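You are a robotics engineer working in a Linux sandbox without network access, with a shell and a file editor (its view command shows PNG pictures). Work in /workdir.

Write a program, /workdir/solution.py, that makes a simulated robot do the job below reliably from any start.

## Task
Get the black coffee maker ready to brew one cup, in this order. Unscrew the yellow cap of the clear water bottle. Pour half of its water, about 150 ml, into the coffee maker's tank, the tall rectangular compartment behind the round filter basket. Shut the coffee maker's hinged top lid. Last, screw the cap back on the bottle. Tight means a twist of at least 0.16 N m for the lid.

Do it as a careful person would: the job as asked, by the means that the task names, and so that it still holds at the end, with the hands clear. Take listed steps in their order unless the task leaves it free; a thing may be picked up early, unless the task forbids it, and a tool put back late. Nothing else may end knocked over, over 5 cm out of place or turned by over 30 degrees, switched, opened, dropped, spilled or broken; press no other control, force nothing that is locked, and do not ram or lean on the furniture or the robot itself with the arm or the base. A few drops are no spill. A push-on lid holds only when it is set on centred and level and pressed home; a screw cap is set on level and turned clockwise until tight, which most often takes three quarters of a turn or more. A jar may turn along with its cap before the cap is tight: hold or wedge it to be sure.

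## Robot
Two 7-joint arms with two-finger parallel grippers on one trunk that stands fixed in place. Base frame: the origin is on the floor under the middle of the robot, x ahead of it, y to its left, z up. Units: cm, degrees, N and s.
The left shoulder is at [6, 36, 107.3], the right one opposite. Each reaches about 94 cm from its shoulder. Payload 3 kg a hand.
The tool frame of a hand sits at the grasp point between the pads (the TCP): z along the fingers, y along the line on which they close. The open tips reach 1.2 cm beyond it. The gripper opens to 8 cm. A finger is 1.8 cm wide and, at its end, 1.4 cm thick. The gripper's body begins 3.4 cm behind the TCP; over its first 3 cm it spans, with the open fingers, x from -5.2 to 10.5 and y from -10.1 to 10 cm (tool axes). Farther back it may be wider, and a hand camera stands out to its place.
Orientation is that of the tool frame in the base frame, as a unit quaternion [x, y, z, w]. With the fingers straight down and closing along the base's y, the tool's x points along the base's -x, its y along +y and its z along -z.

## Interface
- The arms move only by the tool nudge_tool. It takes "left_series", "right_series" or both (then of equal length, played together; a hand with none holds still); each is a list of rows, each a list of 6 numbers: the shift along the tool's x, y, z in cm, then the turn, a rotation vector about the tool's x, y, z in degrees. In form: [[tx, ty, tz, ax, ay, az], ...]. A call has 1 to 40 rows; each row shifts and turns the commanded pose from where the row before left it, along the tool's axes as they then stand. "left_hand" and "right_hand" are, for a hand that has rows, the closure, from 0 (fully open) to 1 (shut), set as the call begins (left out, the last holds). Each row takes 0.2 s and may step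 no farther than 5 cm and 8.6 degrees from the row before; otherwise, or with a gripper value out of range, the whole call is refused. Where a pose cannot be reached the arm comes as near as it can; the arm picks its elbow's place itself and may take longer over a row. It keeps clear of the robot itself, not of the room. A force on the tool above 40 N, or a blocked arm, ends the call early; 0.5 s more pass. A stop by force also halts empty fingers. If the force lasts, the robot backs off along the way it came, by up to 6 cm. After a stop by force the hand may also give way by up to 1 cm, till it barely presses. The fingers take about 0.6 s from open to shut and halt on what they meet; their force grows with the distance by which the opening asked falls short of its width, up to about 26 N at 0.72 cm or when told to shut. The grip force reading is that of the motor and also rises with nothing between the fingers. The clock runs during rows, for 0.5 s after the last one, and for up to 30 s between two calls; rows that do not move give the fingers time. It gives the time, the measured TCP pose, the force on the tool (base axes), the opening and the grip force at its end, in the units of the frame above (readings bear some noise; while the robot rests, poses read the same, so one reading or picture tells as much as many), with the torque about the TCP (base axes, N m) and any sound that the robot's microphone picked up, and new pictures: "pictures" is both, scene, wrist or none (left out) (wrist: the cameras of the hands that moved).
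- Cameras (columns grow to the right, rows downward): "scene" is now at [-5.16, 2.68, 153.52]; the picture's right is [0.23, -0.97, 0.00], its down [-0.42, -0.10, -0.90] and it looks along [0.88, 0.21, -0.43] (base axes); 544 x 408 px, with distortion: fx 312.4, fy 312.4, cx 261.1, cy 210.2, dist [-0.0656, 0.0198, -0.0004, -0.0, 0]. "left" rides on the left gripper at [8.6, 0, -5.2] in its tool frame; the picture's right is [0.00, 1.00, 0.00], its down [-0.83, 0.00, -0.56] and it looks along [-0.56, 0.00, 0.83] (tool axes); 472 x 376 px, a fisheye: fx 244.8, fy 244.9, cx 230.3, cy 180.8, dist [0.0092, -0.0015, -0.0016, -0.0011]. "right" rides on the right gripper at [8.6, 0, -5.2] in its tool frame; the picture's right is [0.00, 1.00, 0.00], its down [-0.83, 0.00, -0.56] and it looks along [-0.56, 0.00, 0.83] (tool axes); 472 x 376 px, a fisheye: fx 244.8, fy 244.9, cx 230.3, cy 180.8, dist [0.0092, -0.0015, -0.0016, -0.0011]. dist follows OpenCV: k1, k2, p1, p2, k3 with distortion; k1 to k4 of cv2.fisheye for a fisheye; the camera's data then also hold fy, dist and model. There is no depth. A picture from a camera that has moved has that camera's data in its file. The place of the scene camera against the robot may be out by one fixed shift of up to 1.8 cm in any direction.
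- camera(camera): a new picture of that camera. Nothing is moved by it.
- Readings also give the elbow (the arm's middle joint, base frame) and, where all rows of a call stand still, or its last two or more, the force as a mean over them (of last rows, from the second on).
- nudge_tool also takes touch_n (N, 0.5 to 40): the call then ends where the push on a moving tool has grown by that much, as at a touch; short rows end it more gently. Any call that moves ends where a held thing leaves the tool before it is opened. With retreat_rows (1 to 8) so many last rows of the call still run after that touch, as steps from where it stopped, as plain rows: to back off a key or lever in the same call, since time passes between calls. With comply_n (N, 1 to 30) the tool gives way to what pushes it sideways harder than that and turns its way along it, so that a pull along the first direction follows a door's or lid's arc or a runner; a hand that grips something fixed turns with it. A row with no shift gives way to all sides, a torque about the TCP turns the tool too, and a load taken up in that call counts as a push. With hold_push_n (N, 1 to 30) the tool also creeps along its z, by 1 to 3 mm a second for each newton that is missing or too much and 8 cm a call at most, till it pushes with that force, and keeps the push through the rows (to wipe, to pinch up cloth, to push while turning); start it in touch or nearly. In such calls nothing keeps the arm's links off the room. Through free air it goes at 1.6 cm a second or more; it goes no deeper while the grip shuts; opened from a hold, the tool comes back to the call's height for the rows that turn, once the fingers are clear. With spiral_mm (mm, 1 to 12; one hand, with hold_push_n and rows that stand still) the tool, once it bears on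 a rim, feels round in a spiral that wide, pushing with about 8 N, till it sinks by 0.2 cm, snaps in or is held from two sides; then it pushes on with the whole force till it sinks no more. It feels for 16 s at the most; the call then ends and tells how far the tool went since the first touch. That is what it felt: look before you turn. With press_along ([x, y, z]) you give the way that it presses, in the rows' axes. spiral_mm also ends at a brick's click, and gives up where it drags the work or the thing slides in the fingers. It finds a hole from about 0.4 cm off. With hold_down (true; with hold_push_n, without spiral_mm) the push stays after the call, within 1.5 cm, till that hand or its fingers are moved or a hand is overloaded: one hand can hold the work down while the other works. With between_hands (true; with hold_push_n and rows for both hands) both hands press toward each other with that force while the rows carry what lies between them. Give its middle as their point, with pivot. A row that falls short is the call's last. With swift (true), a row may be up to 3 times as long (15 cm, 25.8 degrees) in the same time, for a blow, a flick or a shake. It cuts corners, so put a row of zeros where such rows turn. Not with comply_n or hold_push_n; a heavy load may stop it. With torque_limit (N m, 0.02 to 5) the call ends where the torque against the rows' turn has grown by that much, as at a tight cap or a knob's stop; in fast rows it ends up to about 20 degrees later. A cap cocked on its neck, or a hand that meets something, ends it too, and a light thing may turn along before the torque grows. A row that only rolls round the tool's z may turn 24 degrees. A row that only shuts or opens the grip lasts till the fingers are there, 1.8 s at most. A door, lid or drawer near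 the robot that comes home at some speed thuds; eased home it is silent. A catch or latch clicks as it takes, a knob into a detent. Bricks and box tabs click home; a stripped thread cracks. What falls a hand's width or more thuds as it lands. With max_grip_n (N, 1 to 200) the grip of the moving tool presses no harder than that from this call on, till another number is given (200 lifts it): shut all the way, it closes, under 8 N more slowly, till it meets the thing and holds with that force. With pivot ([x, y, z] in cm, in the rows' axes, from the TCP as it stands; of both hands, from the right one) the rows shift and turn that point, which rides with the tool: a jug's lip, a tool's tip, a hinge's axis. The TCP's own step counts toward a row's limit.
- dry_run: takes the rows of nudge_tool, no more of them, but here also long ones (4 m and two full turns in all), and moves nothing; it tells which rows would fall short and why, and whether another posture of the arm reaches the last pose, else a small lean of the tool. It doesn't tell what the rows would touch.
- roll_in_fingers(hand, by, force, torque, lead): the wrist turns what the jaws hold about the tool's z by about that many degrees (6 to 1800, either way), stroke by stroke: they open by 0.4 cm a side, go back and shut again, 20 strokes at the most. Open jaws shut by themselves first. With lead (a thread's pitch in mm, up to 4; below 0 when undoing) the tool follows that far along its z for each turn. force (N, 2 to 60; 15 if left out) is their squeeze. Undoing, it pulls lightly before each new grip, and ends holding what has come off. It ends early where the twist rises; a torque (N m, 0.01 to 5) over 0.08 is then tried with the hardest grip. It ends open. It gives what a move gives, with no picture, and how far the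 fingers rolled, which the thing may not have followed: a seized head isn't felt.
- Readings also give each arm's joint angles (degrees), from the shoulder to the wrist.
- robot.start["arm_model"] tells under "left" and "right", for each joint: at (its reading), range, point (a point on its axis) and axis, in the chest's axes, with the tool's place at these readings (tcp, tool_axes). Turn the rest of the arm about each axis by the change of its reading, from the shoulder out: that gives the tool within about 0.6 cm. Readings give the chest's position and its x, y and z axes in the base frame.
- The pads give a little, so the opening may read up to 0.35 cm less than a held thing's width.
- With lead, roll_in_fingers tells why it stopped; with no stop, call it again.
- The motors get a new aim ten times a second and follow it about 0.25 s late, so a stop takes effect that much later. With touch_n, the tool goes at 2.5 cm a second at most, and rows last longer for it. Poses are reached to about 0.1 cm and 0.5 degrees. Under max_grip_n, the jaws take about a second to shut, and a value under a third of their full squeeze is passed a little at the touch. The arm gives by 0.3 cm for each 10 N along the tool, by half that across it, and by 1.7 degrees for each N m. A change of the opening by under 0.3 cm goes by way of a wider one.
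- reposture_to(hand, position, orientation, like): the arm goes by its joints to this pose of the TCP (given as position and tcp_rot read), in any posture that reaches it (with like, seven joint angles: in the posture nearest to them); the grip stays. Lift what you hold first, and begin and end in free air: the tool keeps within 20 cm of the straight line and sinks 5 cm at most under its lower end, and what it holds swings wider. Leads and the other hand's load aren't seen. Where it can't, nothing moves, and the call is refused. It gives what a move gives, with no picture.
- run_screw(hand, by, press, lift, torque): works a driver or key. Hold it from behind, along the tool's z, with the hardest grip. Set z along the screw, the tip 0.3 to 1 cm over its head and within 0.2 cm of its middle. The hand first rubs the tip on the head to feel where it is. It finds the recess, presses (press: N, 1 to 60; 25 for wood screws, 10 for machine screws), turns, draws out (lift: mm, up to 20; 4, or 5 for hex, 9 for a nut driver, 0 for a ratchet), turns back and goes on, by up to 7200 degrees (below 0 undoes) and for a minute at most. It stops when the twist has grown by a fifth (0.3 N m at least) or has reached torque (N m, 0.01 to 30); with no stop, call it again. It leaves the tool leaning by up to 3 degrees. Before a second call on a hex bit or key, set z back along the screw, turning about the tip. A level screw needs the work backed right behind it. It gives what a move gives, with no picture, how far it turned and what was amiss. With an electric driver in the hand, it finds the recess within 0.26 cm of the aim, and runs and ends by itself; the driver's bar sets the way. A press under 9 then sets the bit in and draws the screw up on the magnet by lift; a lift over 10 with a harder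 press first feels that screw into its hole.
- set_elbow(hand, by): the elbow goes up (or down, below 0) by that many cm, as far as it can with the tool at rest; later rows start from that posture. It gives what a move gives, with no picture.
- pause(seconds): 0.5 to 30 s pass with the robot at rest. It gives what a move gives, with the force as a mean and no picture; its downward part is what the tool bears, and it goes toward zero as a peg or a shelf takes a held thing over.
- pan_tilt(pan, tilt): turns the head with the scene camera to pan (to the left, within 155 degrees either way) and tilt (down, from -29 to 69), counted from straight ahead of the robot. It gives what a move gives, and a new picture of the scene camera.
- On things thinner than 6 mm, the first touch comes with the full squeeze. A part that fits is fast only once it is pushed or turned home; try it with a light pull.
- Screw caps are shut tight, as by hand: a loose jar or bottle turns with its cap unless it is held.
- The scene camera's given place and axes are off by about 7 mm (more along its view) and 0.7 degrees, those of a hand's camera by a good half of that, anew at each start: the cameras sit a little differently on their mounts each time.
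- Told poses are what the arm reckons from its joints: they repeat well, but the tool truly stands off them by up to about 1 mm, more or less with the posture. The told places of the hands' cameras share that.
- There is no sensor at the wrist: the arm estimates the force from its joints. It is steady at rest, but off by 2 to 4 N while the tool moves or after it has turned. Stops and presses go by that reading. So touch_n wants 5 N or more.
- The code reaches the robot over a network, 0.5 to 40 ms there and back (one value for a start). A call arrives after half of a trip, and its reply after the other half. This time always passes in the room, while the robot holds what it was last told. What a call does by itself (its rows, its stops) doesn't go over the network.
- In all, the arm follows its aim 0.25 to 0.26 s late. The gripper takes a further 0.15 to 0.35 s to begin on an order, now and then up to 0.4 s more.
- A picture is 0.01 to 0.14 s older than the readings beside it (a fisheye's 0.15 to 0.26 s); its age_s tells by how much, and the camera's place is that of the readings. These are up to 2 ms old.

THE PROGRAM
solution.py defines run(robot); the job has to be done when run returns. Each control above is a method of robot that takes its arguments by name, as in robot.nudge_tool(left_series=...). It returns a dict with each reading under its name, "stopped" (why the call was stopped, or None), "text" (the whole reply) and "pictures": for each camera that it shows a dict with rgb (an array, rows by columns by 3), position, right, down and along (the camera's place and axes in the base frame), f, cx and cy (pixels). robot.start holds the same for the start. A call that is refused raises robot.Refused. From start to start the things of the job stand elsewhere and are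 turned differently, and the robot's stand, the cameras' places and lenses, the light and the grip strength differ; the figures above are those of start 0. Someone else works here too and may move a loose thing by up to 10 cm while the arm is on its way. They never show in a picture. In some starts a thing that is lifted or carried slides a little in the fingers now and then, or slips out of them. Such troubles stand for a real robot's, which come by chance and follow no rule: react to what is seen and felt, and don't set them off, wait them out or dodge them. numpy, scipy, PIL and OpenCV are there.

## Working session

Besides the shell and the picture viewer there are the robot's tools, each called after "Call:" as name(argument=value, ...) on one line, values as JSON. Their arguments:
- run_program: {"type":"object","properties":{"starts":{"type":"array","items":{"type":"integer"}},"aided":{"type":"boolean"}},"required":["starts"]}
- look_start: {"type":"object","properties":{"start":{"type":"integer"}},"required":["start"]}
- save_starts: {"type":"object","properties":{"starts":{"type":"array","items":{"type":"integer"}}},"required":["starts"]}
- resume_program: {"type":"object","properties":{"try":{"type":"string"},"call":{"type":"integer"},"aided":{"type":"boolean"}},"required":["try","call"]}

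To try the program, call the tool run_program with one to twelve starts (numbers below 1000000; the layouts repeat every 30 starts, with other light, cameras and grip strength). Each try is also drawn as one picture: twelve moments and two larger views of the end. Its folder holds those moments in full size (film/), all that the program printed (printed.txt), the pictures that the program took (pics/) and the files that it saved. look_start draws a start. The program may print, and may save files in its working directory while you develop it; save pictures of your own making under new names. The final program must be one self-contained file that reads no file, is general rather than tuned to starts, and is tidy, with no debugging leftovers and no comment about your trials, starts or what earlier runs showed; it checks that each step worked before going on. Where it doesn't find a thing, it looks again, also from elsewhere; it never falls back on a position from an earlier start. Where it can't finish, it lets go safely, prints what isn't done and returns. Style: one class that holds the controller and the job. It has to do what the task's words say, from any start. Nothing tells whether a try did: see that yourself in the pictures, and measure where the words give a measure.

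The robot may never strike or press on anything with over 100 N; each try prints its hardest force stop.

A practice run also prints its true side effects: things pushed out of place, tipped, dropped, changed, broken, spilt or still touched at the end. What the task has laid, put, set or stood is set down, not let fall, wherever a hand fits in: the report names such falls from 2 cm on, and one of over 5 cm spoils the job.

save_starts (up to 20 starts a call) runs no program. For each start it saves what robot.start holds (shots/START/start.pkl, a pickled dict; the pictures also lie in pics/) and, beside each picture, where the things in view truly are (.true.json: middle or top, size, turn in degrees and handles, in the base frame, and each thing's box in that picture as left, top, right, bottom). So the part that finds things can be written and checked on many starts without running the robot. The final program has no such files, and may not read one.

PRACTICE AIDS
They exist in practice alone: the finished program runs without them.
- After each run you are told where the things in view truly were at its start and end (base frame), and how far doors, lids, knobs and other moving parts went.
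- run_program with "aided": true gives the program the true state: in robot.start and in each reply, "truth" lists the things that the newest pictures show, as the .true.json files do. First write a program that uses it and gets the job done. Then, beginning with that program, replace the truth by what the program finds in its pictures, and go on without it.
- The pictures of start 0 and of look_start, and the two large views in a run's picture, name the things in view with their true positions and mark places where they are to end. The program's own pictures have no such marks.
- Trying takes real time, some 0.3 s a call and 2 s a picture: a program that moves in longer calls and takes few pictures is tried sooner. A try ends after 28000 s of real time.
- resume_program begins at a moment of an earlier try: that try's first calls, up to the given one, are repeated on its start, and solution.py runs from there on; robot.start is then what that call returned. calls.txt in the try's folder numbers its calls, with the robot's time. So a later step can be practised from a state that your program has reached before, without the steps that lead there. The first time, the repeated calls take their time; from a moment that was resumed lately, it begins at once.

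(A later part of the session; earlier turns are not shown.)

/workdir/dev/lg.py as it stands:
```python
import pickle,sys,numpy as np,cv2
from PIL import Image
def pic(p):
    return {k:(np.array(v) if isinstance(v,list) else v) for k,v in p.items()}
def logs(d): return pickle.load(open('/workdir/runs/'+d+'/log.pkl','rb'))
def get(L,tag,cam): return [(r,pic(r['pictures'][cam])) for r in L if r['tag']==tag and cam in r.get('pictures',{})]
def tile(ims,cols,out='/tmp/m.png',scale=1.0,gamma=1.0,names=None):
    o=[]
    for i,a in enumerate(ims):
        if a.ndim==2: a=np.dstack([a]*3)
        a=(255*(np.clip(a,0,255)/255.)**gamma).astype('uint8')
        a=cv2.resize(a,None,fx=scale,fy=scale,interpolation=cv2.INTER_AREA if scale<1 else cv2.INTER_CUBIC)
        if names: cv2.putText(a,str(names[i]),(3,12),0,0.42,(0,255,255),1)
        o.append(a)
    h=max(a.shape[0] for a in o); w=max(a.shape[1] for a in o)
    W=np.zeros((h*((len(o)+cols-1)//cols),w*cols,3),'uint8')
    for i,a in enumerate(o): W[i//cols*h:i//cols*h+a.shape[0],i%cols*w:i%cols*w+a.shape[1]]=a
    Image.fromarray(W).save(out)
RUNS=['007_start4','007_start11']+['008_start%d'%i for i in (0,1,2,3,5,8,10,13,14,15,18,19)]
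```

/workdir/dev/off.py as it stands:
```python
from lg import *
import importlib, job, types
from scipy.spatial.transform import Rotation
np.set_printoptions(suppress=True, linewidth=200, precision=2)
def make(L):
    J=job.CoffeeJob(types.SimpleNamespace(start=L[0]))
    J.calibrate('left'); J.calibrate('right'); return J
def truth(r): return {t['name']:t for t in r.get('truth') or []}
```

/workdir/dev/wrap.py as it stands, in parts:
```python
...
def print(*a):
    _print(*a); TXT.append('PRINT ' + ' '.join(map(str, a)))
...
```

View /tmp/m.png

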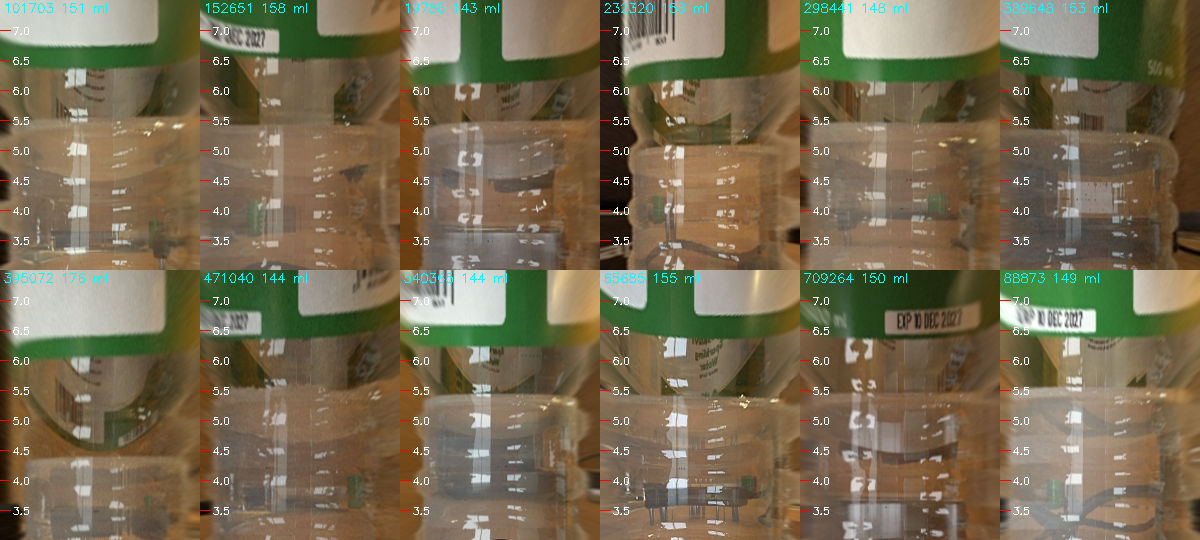

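Call:
run_program(starts=[75,62,63,61,68,73,67,69,66,77,72,74], aided=true)

```text
start 75: the program ran to its end; ended at 262 s after 88 calls; force stops 0; side effects: none; picture: runs/012_start75/film.png
truly, at the start (base frame, cm): water bottle middle [84.0, -27.7, 102.0], turned 131.0 degrees; coffee maker middle [75.9, 7.0, 106.6], turned -90.0 degrees; coffee maker lid middle [76.1, 16.7, 130.0], turned to 100.0 degrees (shut 0.0, open 100.0)
truly, at the end (base frame, cm): water bottle middle [84.0, -27.7, 102.0], turned 133.0 degrees; coffee maker middle [75.9, 7.0, 106.6], turned -90.0 degrees; coffee maker lid middle [76.1, 7.0, 122.7], turned to -0.0 degrees (shut 0.0, open 100.0); lid middle [84.0, -27.7, 112.4], turned 40.0 degrees; coffee pot middle [70.4, 4.9, 102.7], turned -125.0 degrees
truly, parts that move: coffee maker lid turns from 0 (shut) to 100 (open) degrees: 100 at the start, -0 to 100 on the way, -0 at the end; coffee maker switch turns from 0 (shut) to 16 (open) degrees: 0 at the start, 0 to 0 on the way, 0 at the end
MODE far
The water line shows about 158 ml poured.
DEV seat touched 1.09 height 0.43 caught True

start 62: the program ran to its end; ended at 116 s after 50 calls; force stops 0; side effects: water bottle is still touched; water bottle/cap is still touched; picture: runs/012_start62/film.png
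truly, at the start (base frame, cm): water bottle middle [85.2, -24.8, 102.0], turned 81.0 degrees; coffee maker middle [70.9, 2.0, 106.6], turned -90.0 degrees; coffee maker lid middle [71.1, 11.7, 130.0], turned to 100.0 degrees (shut 0.0, open 100.0)
truly, at the end (base frame, cm): water bottle middle [58.4, -18.9, 105.6], turned 86.0 degrees; coffee maker middle [70.9, 2.0, 106.6], turned -90.0 degrees; coffee maker lid middle [71.1, 11.7, 130.0], turned to 100.0 degrees (shut 0.0, open 100.0); lid middle [59.4, -20.2, 115.5], turned -53.0 degrees; coffee pot middle [65.4, -0.1, 102.7], turned -125.0 degrees; coffee maker switch middle [57.8, 1.9, 93.6], turned to 0.0 degrees (shut 0.0, open 16.0); coffee maker cord middle [84.8, -8.8, 93.1]; coffee maker plug middle [91.0, -12.1, 93.5], turned -89.0 degrees
truly, parts that move: coffee maker lid turns from 0 (shut) to 100 (open) degrees: 100 at the start, 100 to 100 on the way, 100 at the end; coffee maker switch turns from 0 (shut) to 16 (open) degrees: 0 at the start, 0 to 0 on the way, 0 at the end
MODE cap1
FAULT
Setback: the left hand fell short of its way
While letting go: the left hand fell short of its way
Setback: the right hand fell short of its way
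While letting go: the left hand fell short of its way
Setback: the right hand fell short of its way
While letting go: the left hand fell short of its way
Setback: the right hand fell short of its way
While letting go: the left hand fell short of its way
Not done: unscrew cap, pour half, shut lid, screw cap on, put bottle back

start 63: the program ran to its end; ended at 248 s after 81 calls; force stops 0; side effects: none; picture: runs/012_start63/film.png
truly, at the start (base frame, cm): water bottle middle [83.7, -26.8, 102.0], turned 71.0 degrees; coffee maker middle [70.9, 7.0, 106.6], turned -90.0 degrees; coffee maker lid middle [71.1, 16.7, 130.0], turned to 100.0 degrees (shut 0.0, open 100.0)
truly, at the end (base frame, cm): water bottle middle [83.4, -26.7, 102.0], turned 77.0 degrees; coffee maker middle [70.9, 7.0, 106.6], turned -90.0 degrees; coffee maker lid middle [71.1, 7.0, 122.7], turned to -0.0 degrees (shut 0.0, open 100.0); lid middle [83.4, -26.7, 112.4], turned -5.0 degrees; coffee pot middle [65.4, 4.9, 102.7], turned -125.0 degrees
truly, parts that move: coffee maker lid turns from 0 (shut) to 100 (open) degrees: 100 at the start, -0 to 100 on the way, -0 at the end; coffee maker switch turns from 0 (shut) to 16 (open) degrees: 0 at the start, 0 to 0 on the way, 0 at the end
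MODE cap2
FAULT
The water line shows about 147 ml poured.
DEV seat touched 1.28 height 0.59 caught True

start 61: the program ran to its end; ended at 262 s after 86 calls; force stops 0; side effects: none; picture: runs/012_start61/film.png
truly, at the start (base frame, cm): water bottle middle [78.8, -22.0, 102.0], turned 112.0 degrees; coffee maker middle [70.9, 12.0, 106.6], turned -90.0 degrees; coffee maker lid middle [71.1, 21.7, 130.0], turned to 100.0 degrees (shut 0.0, open 100.0)
truly, at the end (base frame, cm): water bottle middle [78.7, -22.0, 102.0], turned 111.0 degrees; coffee maker middle [70.9, 12.0, 106.6], turned -90.0 degrees; coffee maker lid middle [71.1, 12.0, 122.7], turned to -0.0 degrees (shut 0.0, open 100.0); lid middle [78.7, -22.0, 112.4], turned -156.0 degrees; coffee pot middle [65.4, 9.9, 102.7], turned -125.0 degrees
truly, parts that move: coffee maker lid turns from 0 (shut) to 100 (open) degrees: 100 at the start, -0 to 100 on the way, -0 at the end; coffee maker switch turns from 0 (shut) to 16 (open) degrees: 0 at the start, 0 to 0 on the way, 0 at the end
MODE cap3
FAULT
The water line shows about 150 ml poured.
DEV seat touched 0.37 height 0.37 caught False

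start 68: the program ran to its end; ended at 65 s after 48 calls; force stops 0; side effects: water bottle tipped; picture: runs/012_start68/film.png
truly, at the start (base frame, cm): water bottle middle [60.8, -21.9, 102.0], turned 44.0 degrees; coffee maker middle [70.9, 7.0, 106.6], turned -90.0 degrees; coffee maker lid middle [71.1, 16.7, 130.0], turned to 100.0 degrees (shut 0.0, open 100.0); lid middle [60.8, -21.9, 112.4], turned 44.0 degrees
truly, at the end (base frame, cm): water bottle middle [55.1, -7.1, 94.6], turned 32.0 degrees; coffee maker middle [70.9, 7.0, 106.6], turned -90.0 degrees; coffee maker lid middle [71.1, 16.7, 130.0], turned to 100.0 degrees (shut 0.0, open 100.0); coffee pot middle [65.4, 5.0, 102.7], turned -125.0 degrees
truly, parts that move: coffee maker lid turns from 0 (shut) to 100 (open) degrees: 100 at the start, 100 to 100 on the way, 100 at the end; coffee maker switch turns from 0 (shut) to 16 (open) degrees: 0 at the start, 0 to 0 on the way, 0 at the end
MODE dropb
FAULT
Setback: the bottle has left the fingers
Setback: no standing bottle is in sight
Setback: no standing bottle is in sight
Setback: no standing bottle is in sight
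Not done: unscrew cap, pour half, shut lid, screw cap on, put bottle back

start 73: the program crashed; ended at 164 s after 87 calls; force stops 2, the hardest at 57 N; side effects: water bottle tipped; water bottle is still touched; water bottle/cap is still touched; picture: runs/012_start73/film.png
truly, at the start (base frame, cm): water bottle middle [80.5, -13.7, 102.0], turned -68.0 degrees; coffee maker middle [70.9, 7.0, 106.6], turned -90.0 degrees; coffee maker lid middle [71.1, 16.7, 130.0], turned to 100.0 degrees (shut 0.0, open 100.0)
truly, at the end (base frame, cm): water bottle middle [67.5, -49.4, 132.8], turned -70.0 degrees; coffee maker middle [70.9, 7.0, 106.6], turned -90.0 degrees; coffee maker lid middle [71.1, 16.7, 130.0], turned to 100.0 degrees (shut 0.0, open 100.0); lid middle [54.5, -9.8, 120.6], turned 173.0 degrees; coffee pot middle [65.4, 5.0, 102.7], turned -125.0 degrees; coffee maker switch middle [57.8, 6.9, 93.6], turned to 0.0 degrees (shut 0.0, open 16.0); coffee maker cord middle [84.8, -3.8, 93.1]
truly, parts that move: coffee maker lid turns from 0 (shut) to 100 (open) degrees: 100 at the start, 100 to 100 on the way, 100 at the end; coffee maker switch turns from 0 (shut) to 16 (open) degrees: 0 at the start, 0 to 0 on the way, 0 at the end
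one
Setback: stopped in row 7 (left hand): the force on the tool passed its limit at 47 N (the readings are from after the stop); the commanded pose is now the measured one
While letting go: the right hand fell short of its way
Setback: the right hand fell short of its way
Traceback (most recent call last):
  File "solution.py", line 897, in run
    steps[0]()
    ~~~~~~~~^^
  File "solution.py", line 735, in unscrew_cap
    self.brace_bottle()
    ~~~~~~~~~~~~~~~~~^^
  File "solution.py", line 548, in brace_bottle
    self.move_bottle(self.at(self.WORK_SPOT), self.machine[3] + 75, self.LEAN)
    ~~~~~~~~~~~~~~~~^^^^^^^^^^^^^^^^^^^^^^^^^^^^^^^^^^^^^^^^^^^^^^^^^^^^^^^^^^
  File "solution.py", line 533, in move_bottle
    self.lift_bottle()
    ~~~~~~~~~~~~~~~~^^
  File "solution.py", line 992, in lift_bottle
    super().lift_bottle()
    ~~~~~~~~~~~~~~~~~~~^^
  File "solution.py", line 520, in lift_bottle
    self.take_bottle()
    ~~~~~~~~~~~~~~~~^^
  File "solution.py", line 435, in take_bottle
    self.find_bottle()
    ~~~~~~~~~~~~~~~~^^
  File "solution.py", line 996, in find_bottle
    super().find_bottle()
    ~~~~~~~~~~~~~~~~~~~^^
  File "solution.py", line 382, in find_bottle
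    self.move("right", [(self.at(outlook[:3]), axes)], look=True)
    ~~~~~~~~~^^^^^^^^^^^^^^^^^^^^^^^^^^^^^^^^^^^^^^^^^^^^^^^^^^^^
  File "solution.py", line 129, in move
    raise RuntimeError(stopped or f"the {hand} hand fell short of its way")
RuntimeError: the right hand fell short of its way

During handling of the above exception, another exception occurred:

Traceback (most recent call last):
  File "solution.py", line 961, in run
    try: Dev(robot).run()
         ~~~~~~~~~~~~~~^^
  File "solution.py", line 903, in run
    self.let_go()
    ~~~~~~~~~~~^^
  File "solution.py", line 886, in let_go
    self.lay_cap()
    ~~~~~~~~~~~~^^
  File "solution.py", line 990, in lay_cap
    else: super().lay_cap()
          ~~~~~~~~~~~~~~~^^
  File "solution.py", line 626, in lay_cap
    self.rest_bottle()
    ~~~~~~~~~~~~~~~~^^
  File "solution.py", line 551, in rest_bottle
    if np.linalg.norm(self.bottle - self.at(self.REST_SPOT)) > 3:
                      ~~~~~~~~~~~~^~~~~~~~~~~~~~~~~~~~~~~~~
TypeError: unsupported operand type(s) for -: 'NoneType' and 'float'

start 67: the program ran to its end; ended at 424 s after 147 calls; force stops 0; side effects: none; picture: runs/012_start67/film.png
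truly, at the start (base frame, cm): water bottle middle [76.1, -22.2, 102.0], turned -140.0 degrees; coffee maker middle [70.9, 7.0, 106.6], turned -90.0 degrees; coffee maker lid middle [71.1, 16.7, 130.0], turned to 100.0 degrees (shut 0.0, open 100.0)
truly, at the end (base frame, cm): water bottle middle [75.9, -22.5, 102.0], turned -146.0 degrees; coffee maker middle [70.9, 7.0, 106.6], turned -90.0 degrees; coffee maker lid middle [71.1, 7.0, 122.7], turned to -0.0 degrees (shut 0.0, open 100.0); lid middle [75.9, -22.5, 112.4], turned 41.0 degrees; coffee pot middle [65.4, 4.9, 102.7], turned -125.0 degrees
truly, parts that move: coffee maker lid turns from 0 (shut) to 100 (open) degrees: 100 at the start, -0 to 100 on the way, -0 at the end; coffee maker switch turns from 0 (shut) to 16 (open) degrees: 0 at the start, 0 to 0 on the way, 0 at the end
MODE redo
The water line shows about 156 ml poured.
DEV seat touched 1.12 height 0.46 caught True
FAULT
Setback: the cap has not run down its thread and come tight
DEV seat touched 1.11 height 0.43 caught True

start 69: the program ran to its end; ended at 283 s after 98 calls; force stops 0; side effects: none; picture: runs/012_start69/film.png
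truly, at the start (base frame, cm): water bottle middle [64.2, -25.2, 102.0], turned 108.0 degrees; coffee maker middle [70.9, 12.0, 106.6], turned -90.0 degrees; coffee maker lid middle [71.1, 21.7, 130.0], turned to 100.0 degrees (shut 0.0, open 100.0); lid middle [64.2, -25.2, 112.4], turned 108.0 degrees
truly, at the end (base frame, cm): water bottle middle [64.1, -24.7, 102.0], turned 109.0 degrees; coffee maker middle [70.9, 12.0, 106.6], turned -90.0 degrees; coffee maker lid middle [71.1, 12.0, 122.7], turned to -0.0 degrees (shut 0.0, open 100.0); lid middle [64.1, -24.7, 112.4], turned 18.0 degrees; coffee pot middle [65.4, 9.9, 102.7], turned -125.0 degrees
truly, parts that move: coffee maker lid turns from 0 (shut) to 100 (open) degrees: 100 at the start, -0 to 100 on the way, -0 at the end; coffee maker switch turns from 0 (shut) to 16 (open) degrees: 0 at the start, 0 to 0 on the way, 0 at the end
MODE wrong
FAULT
The water line shows about 159 ml poured.
DEV seat touched 1.18 height 0.49 caught True

start 66: the program ran to its end; ended at 443 s after 163 calls; force stops 0; side effects: none; picture: runs/012_start66/film.png
truly, at the start (base frame, cm): water bottle middle [69.7, -15.5, 102.0], turned 36.0 degrees; coffee maker middle [65.9, 12.0, 106.6], turned -90.0 degrees; coffee maker lid middle [66.1, 21.7, 130.0], turned to 100.0 degrees (shut 0.0, open 100.0)
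truly, at the end (base frame, cm): water bottle middle [69.6, -15.4, 102.0], turned 15.0 degrees; coffee maker middle [65.9, 12.0, 106.6], turned -90.0 degrees; coffee maker lid middle [66.1, 12.0, 122.7], turned to -0.0 degrees (shut 0.0, open 100.0); lid middle [69.6, -15.4, 112.4], turned -84.0 degrees; coffee pot middle [60.4, 10.0, 102.7], turned -125.0 degrees; coffee maker plug middle [86.0, -2.0, 93.5], turned -89.0 degrees
truly, parts that move: coffee maker lid turns from 0 (shut) to 100 (open) degrees: 100 at the start, -0 to 100 on the way, -0 at the end; coffee maker switch turns from 0 (shut) to 16 (open) degrees: 0 at the start, 0 to 0 on the way, 0 at the end
MODE redo_loose
The water line shows about 152 ml poured.
DEV seat touched 1.19 height 0.54 caught True
FAULT
Setback: the cap has not run down its thread and come tight
DEV seat touched 1.14 height 0.51 caught True

start 77: the program ran to its end; ended at 252 s after 111 calls; force stops 0; side effects: water bottle/cap on the floor; picture: runs/012_start77/film.png
truly, at the start (base frame, cm): water bottle middle [76.8, -25.7, 102.0], turned 27.0 degrees; coffee maker middle [70.9, 7.0, 106.6], turned -90.0 degrees; coffee maker lid middle [71.1, 16.7, 130.0], turned to 100.0 degrees (shut 0.0, open 100.0)
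truly, at the end (base frame, cm): water bottle middle [80.4, -26.1, 102.0], turned 26.0 degrees; coffee maker middle [70.9, 7.0, 106.6], turned -90.0 degrees; coffee maker lid middle [71.1, 7.0, 122.7], turned to -0.0 degrees (shut 0.0, open 100.0); coffee pot middle [65.4, 4.9, 102.7], turned -125.0 degrees
truly, parts that move: coffee maker lid turns from 0 (shut) to 100 (open) degrees: 100 at the start, -0 to 100 on the way, -0 at the end; coffee maker switch turns from 0 (shut) to 16 (open) degrees: 0 at the start, 0 to 0 on the way, 0 at the end
MODE dropcap
The water line shows about 160 ml poured.
FAULT
Setback: the cap has left the fingers
Setback: the cap is not in sight
Setback: the cap is not in sight
Setback: the cap is not in sight
Not done: screw cap on, put bottle back

start 72: the program ran to its end; ended at 1017 s after 331 calls; force stops 0; side effects: none; picture: runs/012_start72/film.png
truly, at the start (base frame, cm): water bottle middle [83.8, -21.3, 102.0], turned -103.0 degrees; coffee maker middle [70.9, 7.0, 106.6], turned -90.0 degrees; coffee maker lid middle [71.1, 16.7, 130.0], turned to 100.0 degrees (shut 0.0, open 100.0)
truly, at the end (base frame, cm): water bottle middle [80.4, -25.8, 102.0], turned -74.0 degrees; coffee maker middle [70.9, 7.0, 106.6], turned -90.0 degrees; coffee maker lid middle [71.1, 7.0, 122.7], turned to -0.0 degrees (shut 0.0, open 100.0); coffee pot middle [65.4, 4.9, 102.7], turned -125.0 degrees; lid middle [58.0, -13.2, 92.0], turned -27.0 degrees
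truly, parts that move: coffee maker lid turns from 0 (shut) to 100 (open) degrees: 100 at the start, -0 to 100 on the way, -0 at the end; coffee maker switch turns from 0 (shut) to 16 (open) degrees: 0 at the start, 0 to 0 on the way, 0 at the end
MODE dropcap_low
FAULT
The water line shows about 148 ml poured.
DEV seat touched 1.24 height 1.20 caught False
DEV seat touched 1.23 height 1.16 caught False
DEV seat touched 1.31 height 1.23 caught False
DEV seat touched 1.23 height 1.17 caught False
Setback: the cap would not sit on the neck
DEV seat touched 1.27 height 1.22 caught False
DEV seat touched 1.18 height 1.17 caught False
DEV seat touched 1.13 height 1.12 caught False
DEV seat touched 1.24 height 1.22 caught False
Setback: the cap would not sit on the neck
DEV seat touched 1.28 height 1.26 caught False
DEV seat touched 1.30 height 1.27 caught False
DEV seat touched 1.25 height 1.20 caught False
DEV seat touched 1.30 height 1.24 caught False
Setback: the cap would not sit on the neck
DEV seat touched 1.25 height 1.19 caught False
DEV seat touched 1.18 height 1.13 caught False
DEV seat touched 1.16 height 1.16 caught False
DEV seat touched 1.16 height 1.12 caught False
Setback: the cap would not sit on the neck
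Not done: screw cap on, put bottle back

start 74: the program ran to its end; ended at 334 s after 105 calls; force stops 0; side effects: water bottle is still touched; picture: runs/012_start74/film.png
truly, at the start (base frame, cm): water bottle middle [75.9, -9.1, 102.0], turned -84.0 degrees; coffee maker middle [65.9, 12.0, 106.6], turned -90.0 degrees; coffee maker lid middle [66.1, 21.7, 130.0], turned to 100.0 degrees (shut 0.0, open 100.0)
truly, at the end (base frame, cm): water bottle middle [51.7, -7.3, 102.3], turned -93.0 degrees; coffee maker middle [65.8, 12.0, 106.6], turned -91.0 degrees; coffee maker lid middle [66.0, 12.0, 123.1], turned to 3.2 degrees (shut 0.0, open 100.0); lid middle [50.8, -5.1, 112.4], turned -177.0 degrees; coffee pot middle [60.3, 10.0, 102.7], turned -126.0 degrees; coffee maker switch middle [52.7, 12.1, 93.6], turned to 0.0 degrees (shut 0.0, open 16.0); coffee maker cord middle [79.7, 0.9, 93.1]; coffee maker plug middle [86.0, -2.1, 93.5], turned -87.0 degrees
truly, parts that move: coffee maker lid turns from 0 (shut) to 100 (open) degrees: 100 at the start, -0 to 100 on the way, 3.2 at the end; coffee maker switch turns from 0 (shut) to 16 (open) degrees: 0 at the start, 0 to 0 on the way, 0 at the end
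MODE nudge
FAULT
The water line shows about 152 ml poured.
DEV seat touched 1.21 height 1.19 caught False
DEV seat touched 1.23 height 1.20 caught False
DEV seat touched 1.22 height 0.54 caught True
Setback: the left hand fell short of its way
While letting go: the left hand fell short of its way
Setback: the left hand fell short of its way
While letting go: the left hand fell short of its way
Setback: the left hand fell short of its way
While letting go: the left hand fell short of its way
Setback: the left hand fell short of its way
While letting go: the left hand fell short of its way
Not done: put bottle back
```

```bash
cd /workdir/dev; cat > t17.py <<'E'
from off import *
d,h=sys.argv[1:3]; a,b=map(int,sys.argv[3:5]); last=None
for r in logs(d)[a:b]:
    q=np.round(r[h+'_joint angles'])
    ex=[k[:60]+':'+str(r[k])[:80] for k in r.get('keys',[]) if 'reach' in k or 'short' in k or 'clear' in k]
    if last is None or np.abs(q-last).max()>6 or ex: print(r['n'],r['tag'][-28:],np.round(r[h+'_position']),q,'elb',np.round(r[h+'_elbow']),'F%.0f'%np.linalg.norm(r[h+'_ft_force']),*ex); last=q
E
python3 t17.py 012_start74 left 1 96
```

```text
1 unscrew_cap>survey [ 37.  17. 144.] [ 18. -20.   8.  82.   3. 118.  28.] elb [  3.  36. 140.] F1
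2 unscrew_cap>survey [ 36.  30. 136.] [ 21. -51.  -6. 124.  -3.  87.  -4.] elb [-12.  44. 134.] F2
22 unscrew_cap>left_to_work [ 49.  -5. 121.] [ 10.  -0.  33. 101.   0.  70.  85.] elb [ 12.  30. 139.] F4
24 unscrew_cap>look_at_top [ 50.  -5. 118.] [ 10.   1.  33. 104.  -0.  65.   0.] elb [ 12.  30. 139.] F2
25 unscrew_cap [ 50.  -6. 113.] [ 11.   4.  33. 108.  -3.  58.   2.] elb [ 14.  30. 138.] F3
26 unscrew_cap [ 50.  -6. 114.] [ 17.   3.  27. 107.  -2.  60.  92.] elb [ 14.  30. 138.] F3
28 lay_cap>lay_cap>left_to_work [ 49.  -5. 121.] [ 16.  -0.  27. 101.   0.  69.  85.] elb [ 12.  30. 139.] F5
33 unscrew_cap>lay_cap>lay_cap [53. -9. 94.] [ 23.  27.  23. 104. -13.  52.  93.] elb [ 24.  25. 132.] F2
37 lf>left_to_post>left_to_work [ 49.  -5. 121.] [ 18.  -1.  25. 101.   0.  69.  85.] elb [ 12.  30. 139.] F2
38 pour_half>left_to_post [ 38.  30. 133.] [ 24. -58.  -8. 137.  -8.  69.   2.] elb [-14.  46. 131.] F3
53 shut_lid [ 59.  29. 132.] [ 74. -53. -57. 131.  46.  25.  -3.] elb [  6.  60. 130.] F3
54 shut_lid [ 59.   9. 127.] [ 44. -12. -14. 114. -15.  47.  38.] elb [  8.  37. 140.] F4
55 shut_lid>touch [ 59.   9. 125.] [ 42. -10. -11. 113. -24.  51.  41.] elb [  9.  35. 140.] F2
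56 shut_lid [ 40.   9. 130.] [ 46. -36.   1. 128. -25.  67.  51.] elb [ -2.  44. 138.] F2
57 shut_lid>left_to_post [ 38.  30. 133.] [ 48. -62. -19. 135. -27.  75.  18.] elb [ -8.  56. 129.] F2
58 ck_cap>find_cap>left_to_work [ 49.  -5. 121.] [ 44.  -0.  -1. 101.  -0.  69.  85.] elb [ 12.  30. 139.] F3
60 screw_cap_on>pick_cap [ 54. -10.  97.] [ 46.  25.  -2. 100.   1.  56.  84.] elb [ 21.  21. 133.] F4
67 cap_on>pick_cap>left_to_work [ 49.  -5. 121.] [ 45.  -0.  -2. 101.   0.  69.  84.] elb [ 12.  31. 139.] F2
73 eat_cap>seat_cap>look_at_top [ 50.  -5. 118.] [ 43.   1.   0. 104.   0.  65.   0.] elb [ 12.  30. 139.] F3
78 eat_cap>seat_cap>look_at_top [ 50.  -5. 118.] [ 41.   1.   3. 104.  -0.  66.  85.] elb [ 12.  30. 139.] F7
79 eat_cap>seat_cap>look_at_top [ 50.  -5. 118.] [ 39.   1.   4. 104.  -0.  66.   0.] elb [ 12.  30. 139.] F4
81 rew_cap_on>seat_cap>seat_cap [ 50.  -5. 114.] [ 38.   2.   4. 109.   2.  59.  -1.] elb [ 13.  30. 139.] F2
84 eat_cap>seat_cap>look_at_top [ 50.  -5. 118.] [ 37.   1.   6. 104.  -0.  65.  85.] elb [ 12.  30. 139.] F4
85 eat_cap>seat_cap>look_at_top [ 50.  -5. 118.] [ 36.   1.   8. 104.  -0.  66.   0.] elb [ 12.  30. 139.] F2
86 rew_cap_on>seat_cap>seat_cap [ 50.  -4. 115.] [ 35.  -1.   7. 112.   6.  56.  -4.] elb [ 12.  31. 139.] F1
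91 screw_cap_on [ 51.  -5. 113.] [  29.    1.   12.  112.    6.   55. -103.] elb [ 13.  30. 139.] F4
93 screw_cap_on>back_off [ 50.  -4. 118.] [  29.   -2.   12.  108.    6.   62. -104.] elb [ 11.  31. 139.] F4
94 ck>left_to_post>left_to_work [ 49.  -5. 121.] [ -11.   85.  129.   95.  -87.  120. -209.] elb [ 38.  36. 115.] F3 left hand out of reach, approached as far as the arm can:row 25 (row 25: joint 7 at its end (1 is at the shoulder); short by 0.1 cm and 6
```

View /workdir/runs/012_start74/film.png

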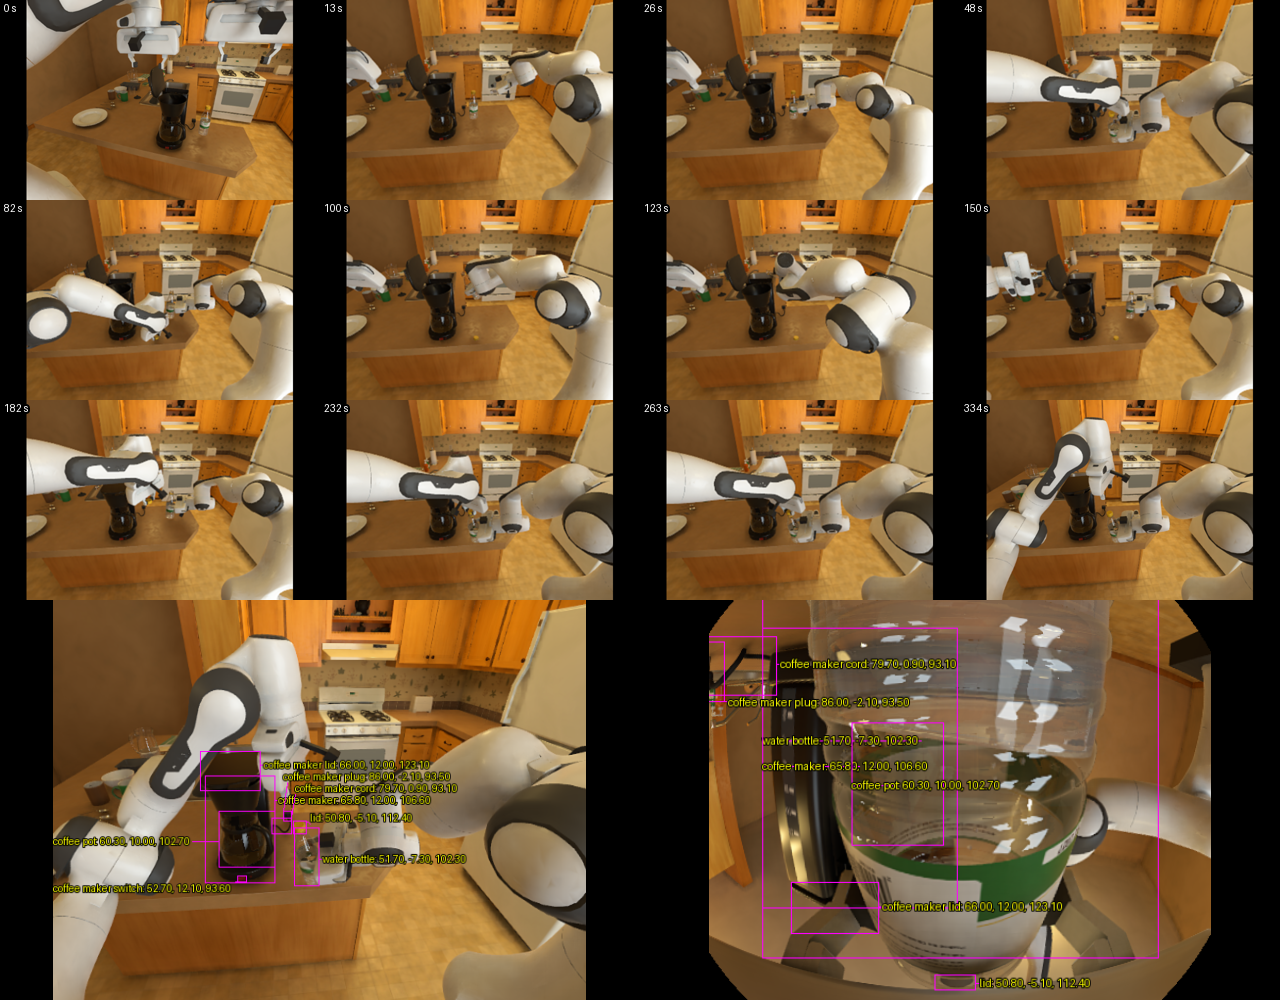

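```bash
cd /workdir/dev; python3 - <<'E'
from off import *
import glob
for r in logs('012_start74')[84:97]:
    T=truth(r); print(r['n'],r['tag'][-25:],r['left_position'],r['left_joint angles'][6],T.get('coffee maker lid',{}).get('now'),T.get('coffee maker',{}).get('centre'),T.get('coffee maker',{}).get('yaw'),T.get('water bottle',{}).get('tilt'))
print(r['state']['machine'])
for d in sorted(glob.glob('/workdir/runs/01[012]_*')):
    d=d.split('/')[-1]; L=logs(d); last=None; o=[]
    for r in L[1:]:
        T=truth(r)
        if r['control']=='roll_in_fingers': o.append('q7=%d'%r['left_joint angles'][6])
        if 'coffee maker lid' in T:
            c=T['coffee maker lid']['pivot']
            if last and c!=last: o.append('%s%s'%(r['tag'][-22:],np.array(c)-last))
            last=c
    print(d[9:],*o)
E
python3 t17.py 012_start62 left 20 34 | cut -c1-250; tail -32 ../runs/012_start62/trace.txt | head -14 | cut -c1-260
```

```text
84 _cap>seat_cap>look_at_top [49.74, -5.42, 118.11] 85.1 -0.0 [65.9, 12.0, 106.6] -90.0 13
85 _cap>seat_cap>look_at_top [49.73, -5.47, 118.09] 0.4 -0.0 [65.9, 12.0, 106.6] -90.0 13
86 _cap_on>seat_cap>seat_cap [49.97, -4.26, 114.71] -3.8 -0.0 [65.9, 12.0, 106.6] -90.0 13
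87 _cap_on>seat_cap>seat_cap [50.17, -4.57, 114.03] -4.4 -0.0 [65.9, 12.0, 106.6] -90.0 13
88 _cap_on>seat_cap>seat_cap [50.57, -4.54, 113.37] -5.7 -0.0 [65.9, 12.0, 106.6] -90.0 13
89 _cap>seat_cap>loosen_left [50.57, -4.55, 113.37] -5.7 -0.0 [65.9, 12.0, 106.6] -90.0 13
90 eat_cap>seat_cap>back_off [50.57, -4.53, 113.46] -5.6 -0.0 [65.9, 12.0, 106.6] -90.0 13
91 screw_cap_on [50.69, -4.86, 113.28] -103.3 3.4 [65.8, 12.0, 106.6] -91.0 13
92 screw_cap_on>set_grip [50.69, -4.86, 113.28] -103.3 3.4 [65.8, 12.0, 106.6] -91.0 13
93 screw_cap_on>back_off [50.24, -3.8, 118.09] -103.7 3.4 [65.8, 12.0, 106.6] -91.0 13
94 left_to_post>left_to_work [49.49, -4.69, 120.67] -208.8 3.2 [65.8, 12.0, 106.6] -91.0 13
95 let_go>set_grip [49.39, -4.68, 120.66] -208.7 3.2 [65.8, 12.0, 106.6] -91.0 13
96 let_go>back_off [49.31, -4.35, 122.39] -208.7 3.2 [65.8, 12.0, 106.6] -91.0 13
[66.   11.75 91.45 -1.25]
15 q7=101 q7=-51
32 q7=93 q7=-44
33 q7=102 q7=-46
35 q7=102 q7=-44
36 q7=91 q7=-44
37 q7=102 q7=-42
39 q7=91 q7=-43
42 q7=101 q7=21
44 q7=89 q7=-42
46 q7=92 q7=-45
47 q7=101 q7=-45
49 q7=92 q7=-44
101703 q7=102 q7=-46
152651 q7=102 q7=21
19788 q7=92 q7=-43
232320 q7=102 q7=-45
298441 q7=93 q7=-44
389648 q7=93 q7=-41
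395072 q7=93 q7=-40
471040 q7=91 q7=-42
540365 q7=102 q7=76
65685 q7=101 q7=-49
709264 q7=93 q7=-39
88873 q7=93 q7=-43
61 q7=92 q7=-43
62 q7=102
63 q7=93 q7=-42
66 q7=91 q7=-19 q7=91 q7=-37
67 q7=94 q7=-35 q7=100 q7=-41
68
69 q7=100 q7=-42
72 q7=35
73 q7=101
74 q7=91 q7=-103 screw_cap_on[ 0.1 -0.2  0. ]
75 q7=101 q7=-53
77 q7=93
20 unscrew_cap [ 55. -16. 113.] [ 27.  24.  24.  81. -12.  67.   6.] elb [ 22.  24. 133.] F2
21 unscrew_cap [ 55. -16. 114.] [ 39.  23.  10.  80.  -5.  68. 103.] elb [ 20.  22. 133.] F3
23 rew_cap>lay_cap>left_to_work [ 54. -14. 121.] [38. 21. 11. 73. -4. 76. 88.] elb [ 20.  23. 134.] F3
28 unscrew_cap>lay_cap [ 60. -21. 113.] [ 41.  52.  15.  33. -12.  88.  40.] elb [ 27.  15. 121.] F2 left hand out of reach, approached as far as the arm can:row 9 (row 9: the arm is stretched; short by 1.4 cm and 6.0 degrees)
30 let_go>back_off [ 60. -21. 114.] [43. 54. 11. 28. -9. 91. 38.] elb [ 27.  14. 120.] F2 left hand out of reach, approached as far as the arm can:row 2 (row 2: the arm is stretched; short by 1.1 cm and 0.0 degrees)
      fit_yellow -> ([0.   0.   0.68], 0.80)
      cap_depth -> 0.03
34 t83 let_go>back_off L [ 59.66 -20.22 115.04] g3.08 F26 in[-0.09 -0.01  0.65] tilt7 up-1.79 rel224 {'left hand out of reach, approached as far as the arm can': 'row 2 (row 2: the arm is stretched; short by 1.1 cm and 0.0 degrees)'}
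PRINT While letting go: the left hand fell short of its way
35 t89 unscrew_cap>brace_bottle>move_bottle>lift_bottle>lift_bottle R [ 79.54 -30.18 107.  ] g6.16 F5 in[ 0.52 -0.09  0.97] tilt17
PRINT Setback: the right hand fell short of its way
36 t89 let_go>cap_depth>view {'taken': ''}
      fit_yellow -> ([0.   0.   0.73], 0.76)
      cap_depth -> 0.08
37 t90 let_go>back_off L [ 59.85 -20.32 115.46] g3.08 F1 in[-0.09  0.    0.68] tilt8 {'left hand out of reach, approached as far as the arm can': 'row 1 (row 1: the arm is stretched; short by 0.6 cm and 0.0 degrees)'}
PRINT While letting go: the left hand fell short of its way
38 t92 unscrew_cap>brace_bottle>move_bottle>lift_bottle>lift_bottle R [ 79.94 -31.47 105.56] g6.16 F5 in[ 0.51 -0.12  0.94] tilt19
      slip -> 1.14
      slip -> 1.14
```

```bash
cd /workdir/runs; grep -A12 FAULT 012_start68/trace.txt | cut -c1-170; echo; grep -A400 FAULT 012_start73/trace.txt | grep -v ">view" | sed 's/unscrew_cap>//; s/lift_bottle>lift_bottle/lift/; s/brace_bottle>move_bottle/brace/; s/rest_bottle>move_bottle/rest/; s/lay_cap>lay_cap/lay/' | cut -c1-190 | head -60
```

```text
PRINT FAULT
14 t22 unscrew_cap>brace_bottle>move_bottle>lift_bottle R [ 60.6  -22.37 105.41] g7.02 F5 in[ 3.27 -0.    1.09] tilt0
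15 t24 unscrew_cap>brace_bottle>move_bottle>lift_bottle>back_off R [ 58.46 -27.92 106.48] g7.02 F5
16 t26 unscrew_cap>brace_bottle>move_bottle>lift_bottle>set_grip R [ 58.45 -27.88 106.47] g0.00 F3
17 t29 unscrew_cap>brace_bottle>move_bottle R [ 57.62 -13.36 105.58] g0.00 F6 {'heard': 'thud'}
PRINT Setback: the bottle has left the fingers
18 t32 let_go>leave_bottle>set_grip R [ 57.62 -13.37 105.59] g7.98 F6
19 t34 let_go>leave_bottle>back_off R [ 55.15 -21.86 107.15] g7.98 F7
20 t36 let_go>leave_bottle R [ 53.89 -26.64 123.35] g7.98 F5
      cap_depth -> None
21 t37 let_go>left_to_post L [ 43.13  25.86 133.33] g8.01 F1
22 t38 unscrew_cap>brace_bottle>move_bottle>lift_bottle>lift_bottle>take_bottle>reach_bottle R [ 55.06 -26.88 123.33] g7.98 F8
      spot_bottle -> None

PRINT FAULT
40 t94 lay>rest>lift_bottle R [ 58.12 -13.55 105.38] g7.05 F1 in[ 3.39 -0.07  0.27] tilt0
41 t96 lay>rest>lift_bottle>back_off R [ 56.31 -19.15 106.44] g7.05 F1
42 t98 lay>rest>lift_bottle>set_grip R [ 56.33 -19.16 106.45] g0.00 F0
43 t102 lay>rest R [ 80.62 -26.1  105.5 ] g0.00 F1
PRINT Setback: the bottle has left the fingers
      fit_yellow -> ([0.  0.  0.7], 0.93)
      cap_depth -> 0.05
45 t103 let_go>back_off L [ 53.9   -9.2  124.92] g3.08 F2 in[0.07 0.01 0.52] tilt11
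46 t104 let_go>left_to_work L [ 54.53  -9.64 120.95] g3.08 F2 in[-0.01 -0.01  0.46] tilt11
47 t106 let_go>leave_bottle>set_grip R [ 80.61 -26.1  105.49] g7.99 F1
48 t109 let_go>leave_bottle>back_off R [ 77.56 -34.46 107.12] g7.99 F1
49 t111 let_go>leave_bottle R [ 75.75 -39.1  123.45] g7.99 F2
      fit_yellow -> ([0.  0.  0.7], 0.91)
      cap_depth -> 0.05
51 t112 let_go>lay>left_to_work L [ 54.43  -9.66 120.93] g3.08 F1 in[-0.02 -0.    0.44] tilt11
52 t113 let_go>lay L [ 56.79 -11.85 113.59] g3.08 F5 in[0.04 0.04 0.49] tilt11 up0.88 rel261 {'stopped': 'stopped in row 5 (left hand): the force on the tool passed its limit a', 'stops so f
PRINT While letting go: stopped in row 5 (left hand): the force on the tool passed its limit at 57 N (the readings are from after the stop); the commanded pose is now the measured one
53 t114 brace>lift>take_bottle>reach_bottle R [ 74.23 -38.34 123.44] g7.99 F1 {'stops so far': '1, the hardest at 57 N'}
      fit_yellow -> ([ 84.74 -12.68 111.23], 0.06)
      spot_bottle -> None
      fit_yellow -> ([ 58.98 -13.82 111.23], 0.22)
      spot_bottle -> None
      fit_yellow -> ([ 58.77 -13.2  111.23], 0.38)
      spot_bottle -> [ 58.77 -13.2   91.4 ]
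55 t117 brace>lift>take_bottle>reach_bottle R [ 55.92 -27.04 123.37] g7.99 F2 {'stops so far': '1, the hardest at 57 N'}
      fit_yellow -> ([ 58.85 -13.4  111.23], 0.42)
      spot_bottle -> [ 58.85 -13.4   91.4 ]
56 t123 brace>lift>take_bottle>reach_bottle R [ 58.78 -13.71 102.98] g7.99 F1 in[0.76 0.1  0.74] tilt0 {'stops so far': '1, the hardest at 57 N'}
57 t124 brace>lift>take_bottle>grip_bottle R [ 58.78 -13.58 103.01] g7.99 F1 in[0.82 0.07 0.62] tilt0 {'stops so far': '1, the hardest at 57 N'}
58 t126 brace>lift>take_bottle>grip_bottle>set_grip R [ 58.8  -13.5  103.02] g6.16 F1 in[ 0.93 -0.02  0.58] tilt0 {'stops so far': '1, the hardest at 57 N'}
59 t128 brace>lift R [ 58.82 -13.64 104.61] g6.16 F31 in[0.91 0.01 0.62] tilt0 {'stops so far': '1, the hardest at 57 N'}
      slip -> 0.00
60 t129 brace R [ 58.21 -13.54 105.5 ] g5.51 F30 in[1.33 0.48 0.57] tilt11 {'stops so far': '1, the hardest at 57 N'}
      slip -> 0.78
      slip -> 0.78
61 t130 brace>regrip>stand_bottle R [ 58.18 -13.59 105.1 ] g5.51 F27 in[1.33 0.36 0.55] tilt10 {'stops so far': '1, the hardest at 57 N'}
62 t134 brace>regrip>stand_bottle>touch R [ 58.15 -13.48 103.62] g5.51 F3 in[1.23 0.4  0.6 ] tilt9 {'stopped': 'stopped in row 18 (right hand): the force on the tool changed by as mu', 'stop
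63 t136 brace>regrip>set_grip R [ 58.29 -13.87 103.63] g7.94 F5 in[1.24 1.64 0.46] tilt9 {'stops so far': '1, the hardest at 57 N'}
64 t138 brace>regrip R [ 58.29 -13.79 103.61] g7.91 F17 in[1.22 1.54 0.5 ] tilt9 {'stops so far': '1, the hardest at 57 N'}
65 t140 brace>regrip>leave_bottle>set_grip R [ 58.28 -13.78 103.6 ] g7.91 F17 in[1.22 1.62 0.47] tilt9 {'stops so far': '1, the hardest at 57 N'}
66 t142 brace>regrip>leave_bottle>back_off R [ 56.5  -17.37 103.7 ] g7.99 F4 in[1.21 1.6  0.5 ] tilt15 {'stopped': 'stopped in row 7 (left hand): the force on the tool passed its limit a', '
PRINT Setback: stopped in row 7 (left hand): the force on the tool passed its limit at 47 N (the readings are from after the stop); the commanded pose is now the measured one
      fit_yellow -> ([0.   0.   0.55], 0.79)
      cap_depth -> -0.10
68 t143 let_go>back_off L [ 54.87 -13.28 117.57] g3.05 F1 in[ 0.05 -0.04  0.38] tilt16 {'stops so far': '2, the hardest at 57 N'}
69 t144 let_go>left_to_work L [ 54.44  -9.74 120.82] g3.05 F1 in[ 0.14 -0.04  0.33] tilt15 {'stops so far': '2, the hardest at 57 N'}
      fit_yellow -> ([0.   0.   0.58], 0.83)
      cap_depth -> -0.07
71 t144 let_go>lay>left_to_work L [ 54.48  -9.63 121.09] g3.05 F1 in[0.04 0.01 0.39] tilt16 {'stops so far': '2, the hardest at 57 N'}
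72 t147 let_go>lay>rest>lift>take_bottle>reach_bottle R [ 55.42 -27.17 123.39] g7.99 F5 in[1.24 1.64 0.43] tilt44 {'stops so far': '2, the hardest at 57 N'}
      fit_yellow -> ([ 62.8  -14.48 111.23], 0.26)
      spot_bottle -> None
      fit_yellow -> ([ 62.73 -14.45 111.23], 0.29)
      spot_bottle -> [ 62.73 -14.45  91.4 ]
73 t148 let_go>lay>rest>lift>take_bottle>reach_bottle R [ 59.3  -28.22 123.38] g7.99 F4 in[1.19 1.63 0.48] tilt45 {'stops so far': '2, the hardest at 57 N'}
      fit_yellow -> ([ 67.58 -15.32 111.23], 0.24)
      spot_bottle -> None
      fit_yellow -> ([ 67.17 -16.1  111.23], 0.28)
      spot_bottle -> [ 67.17 -16.1   91.4 ]
```

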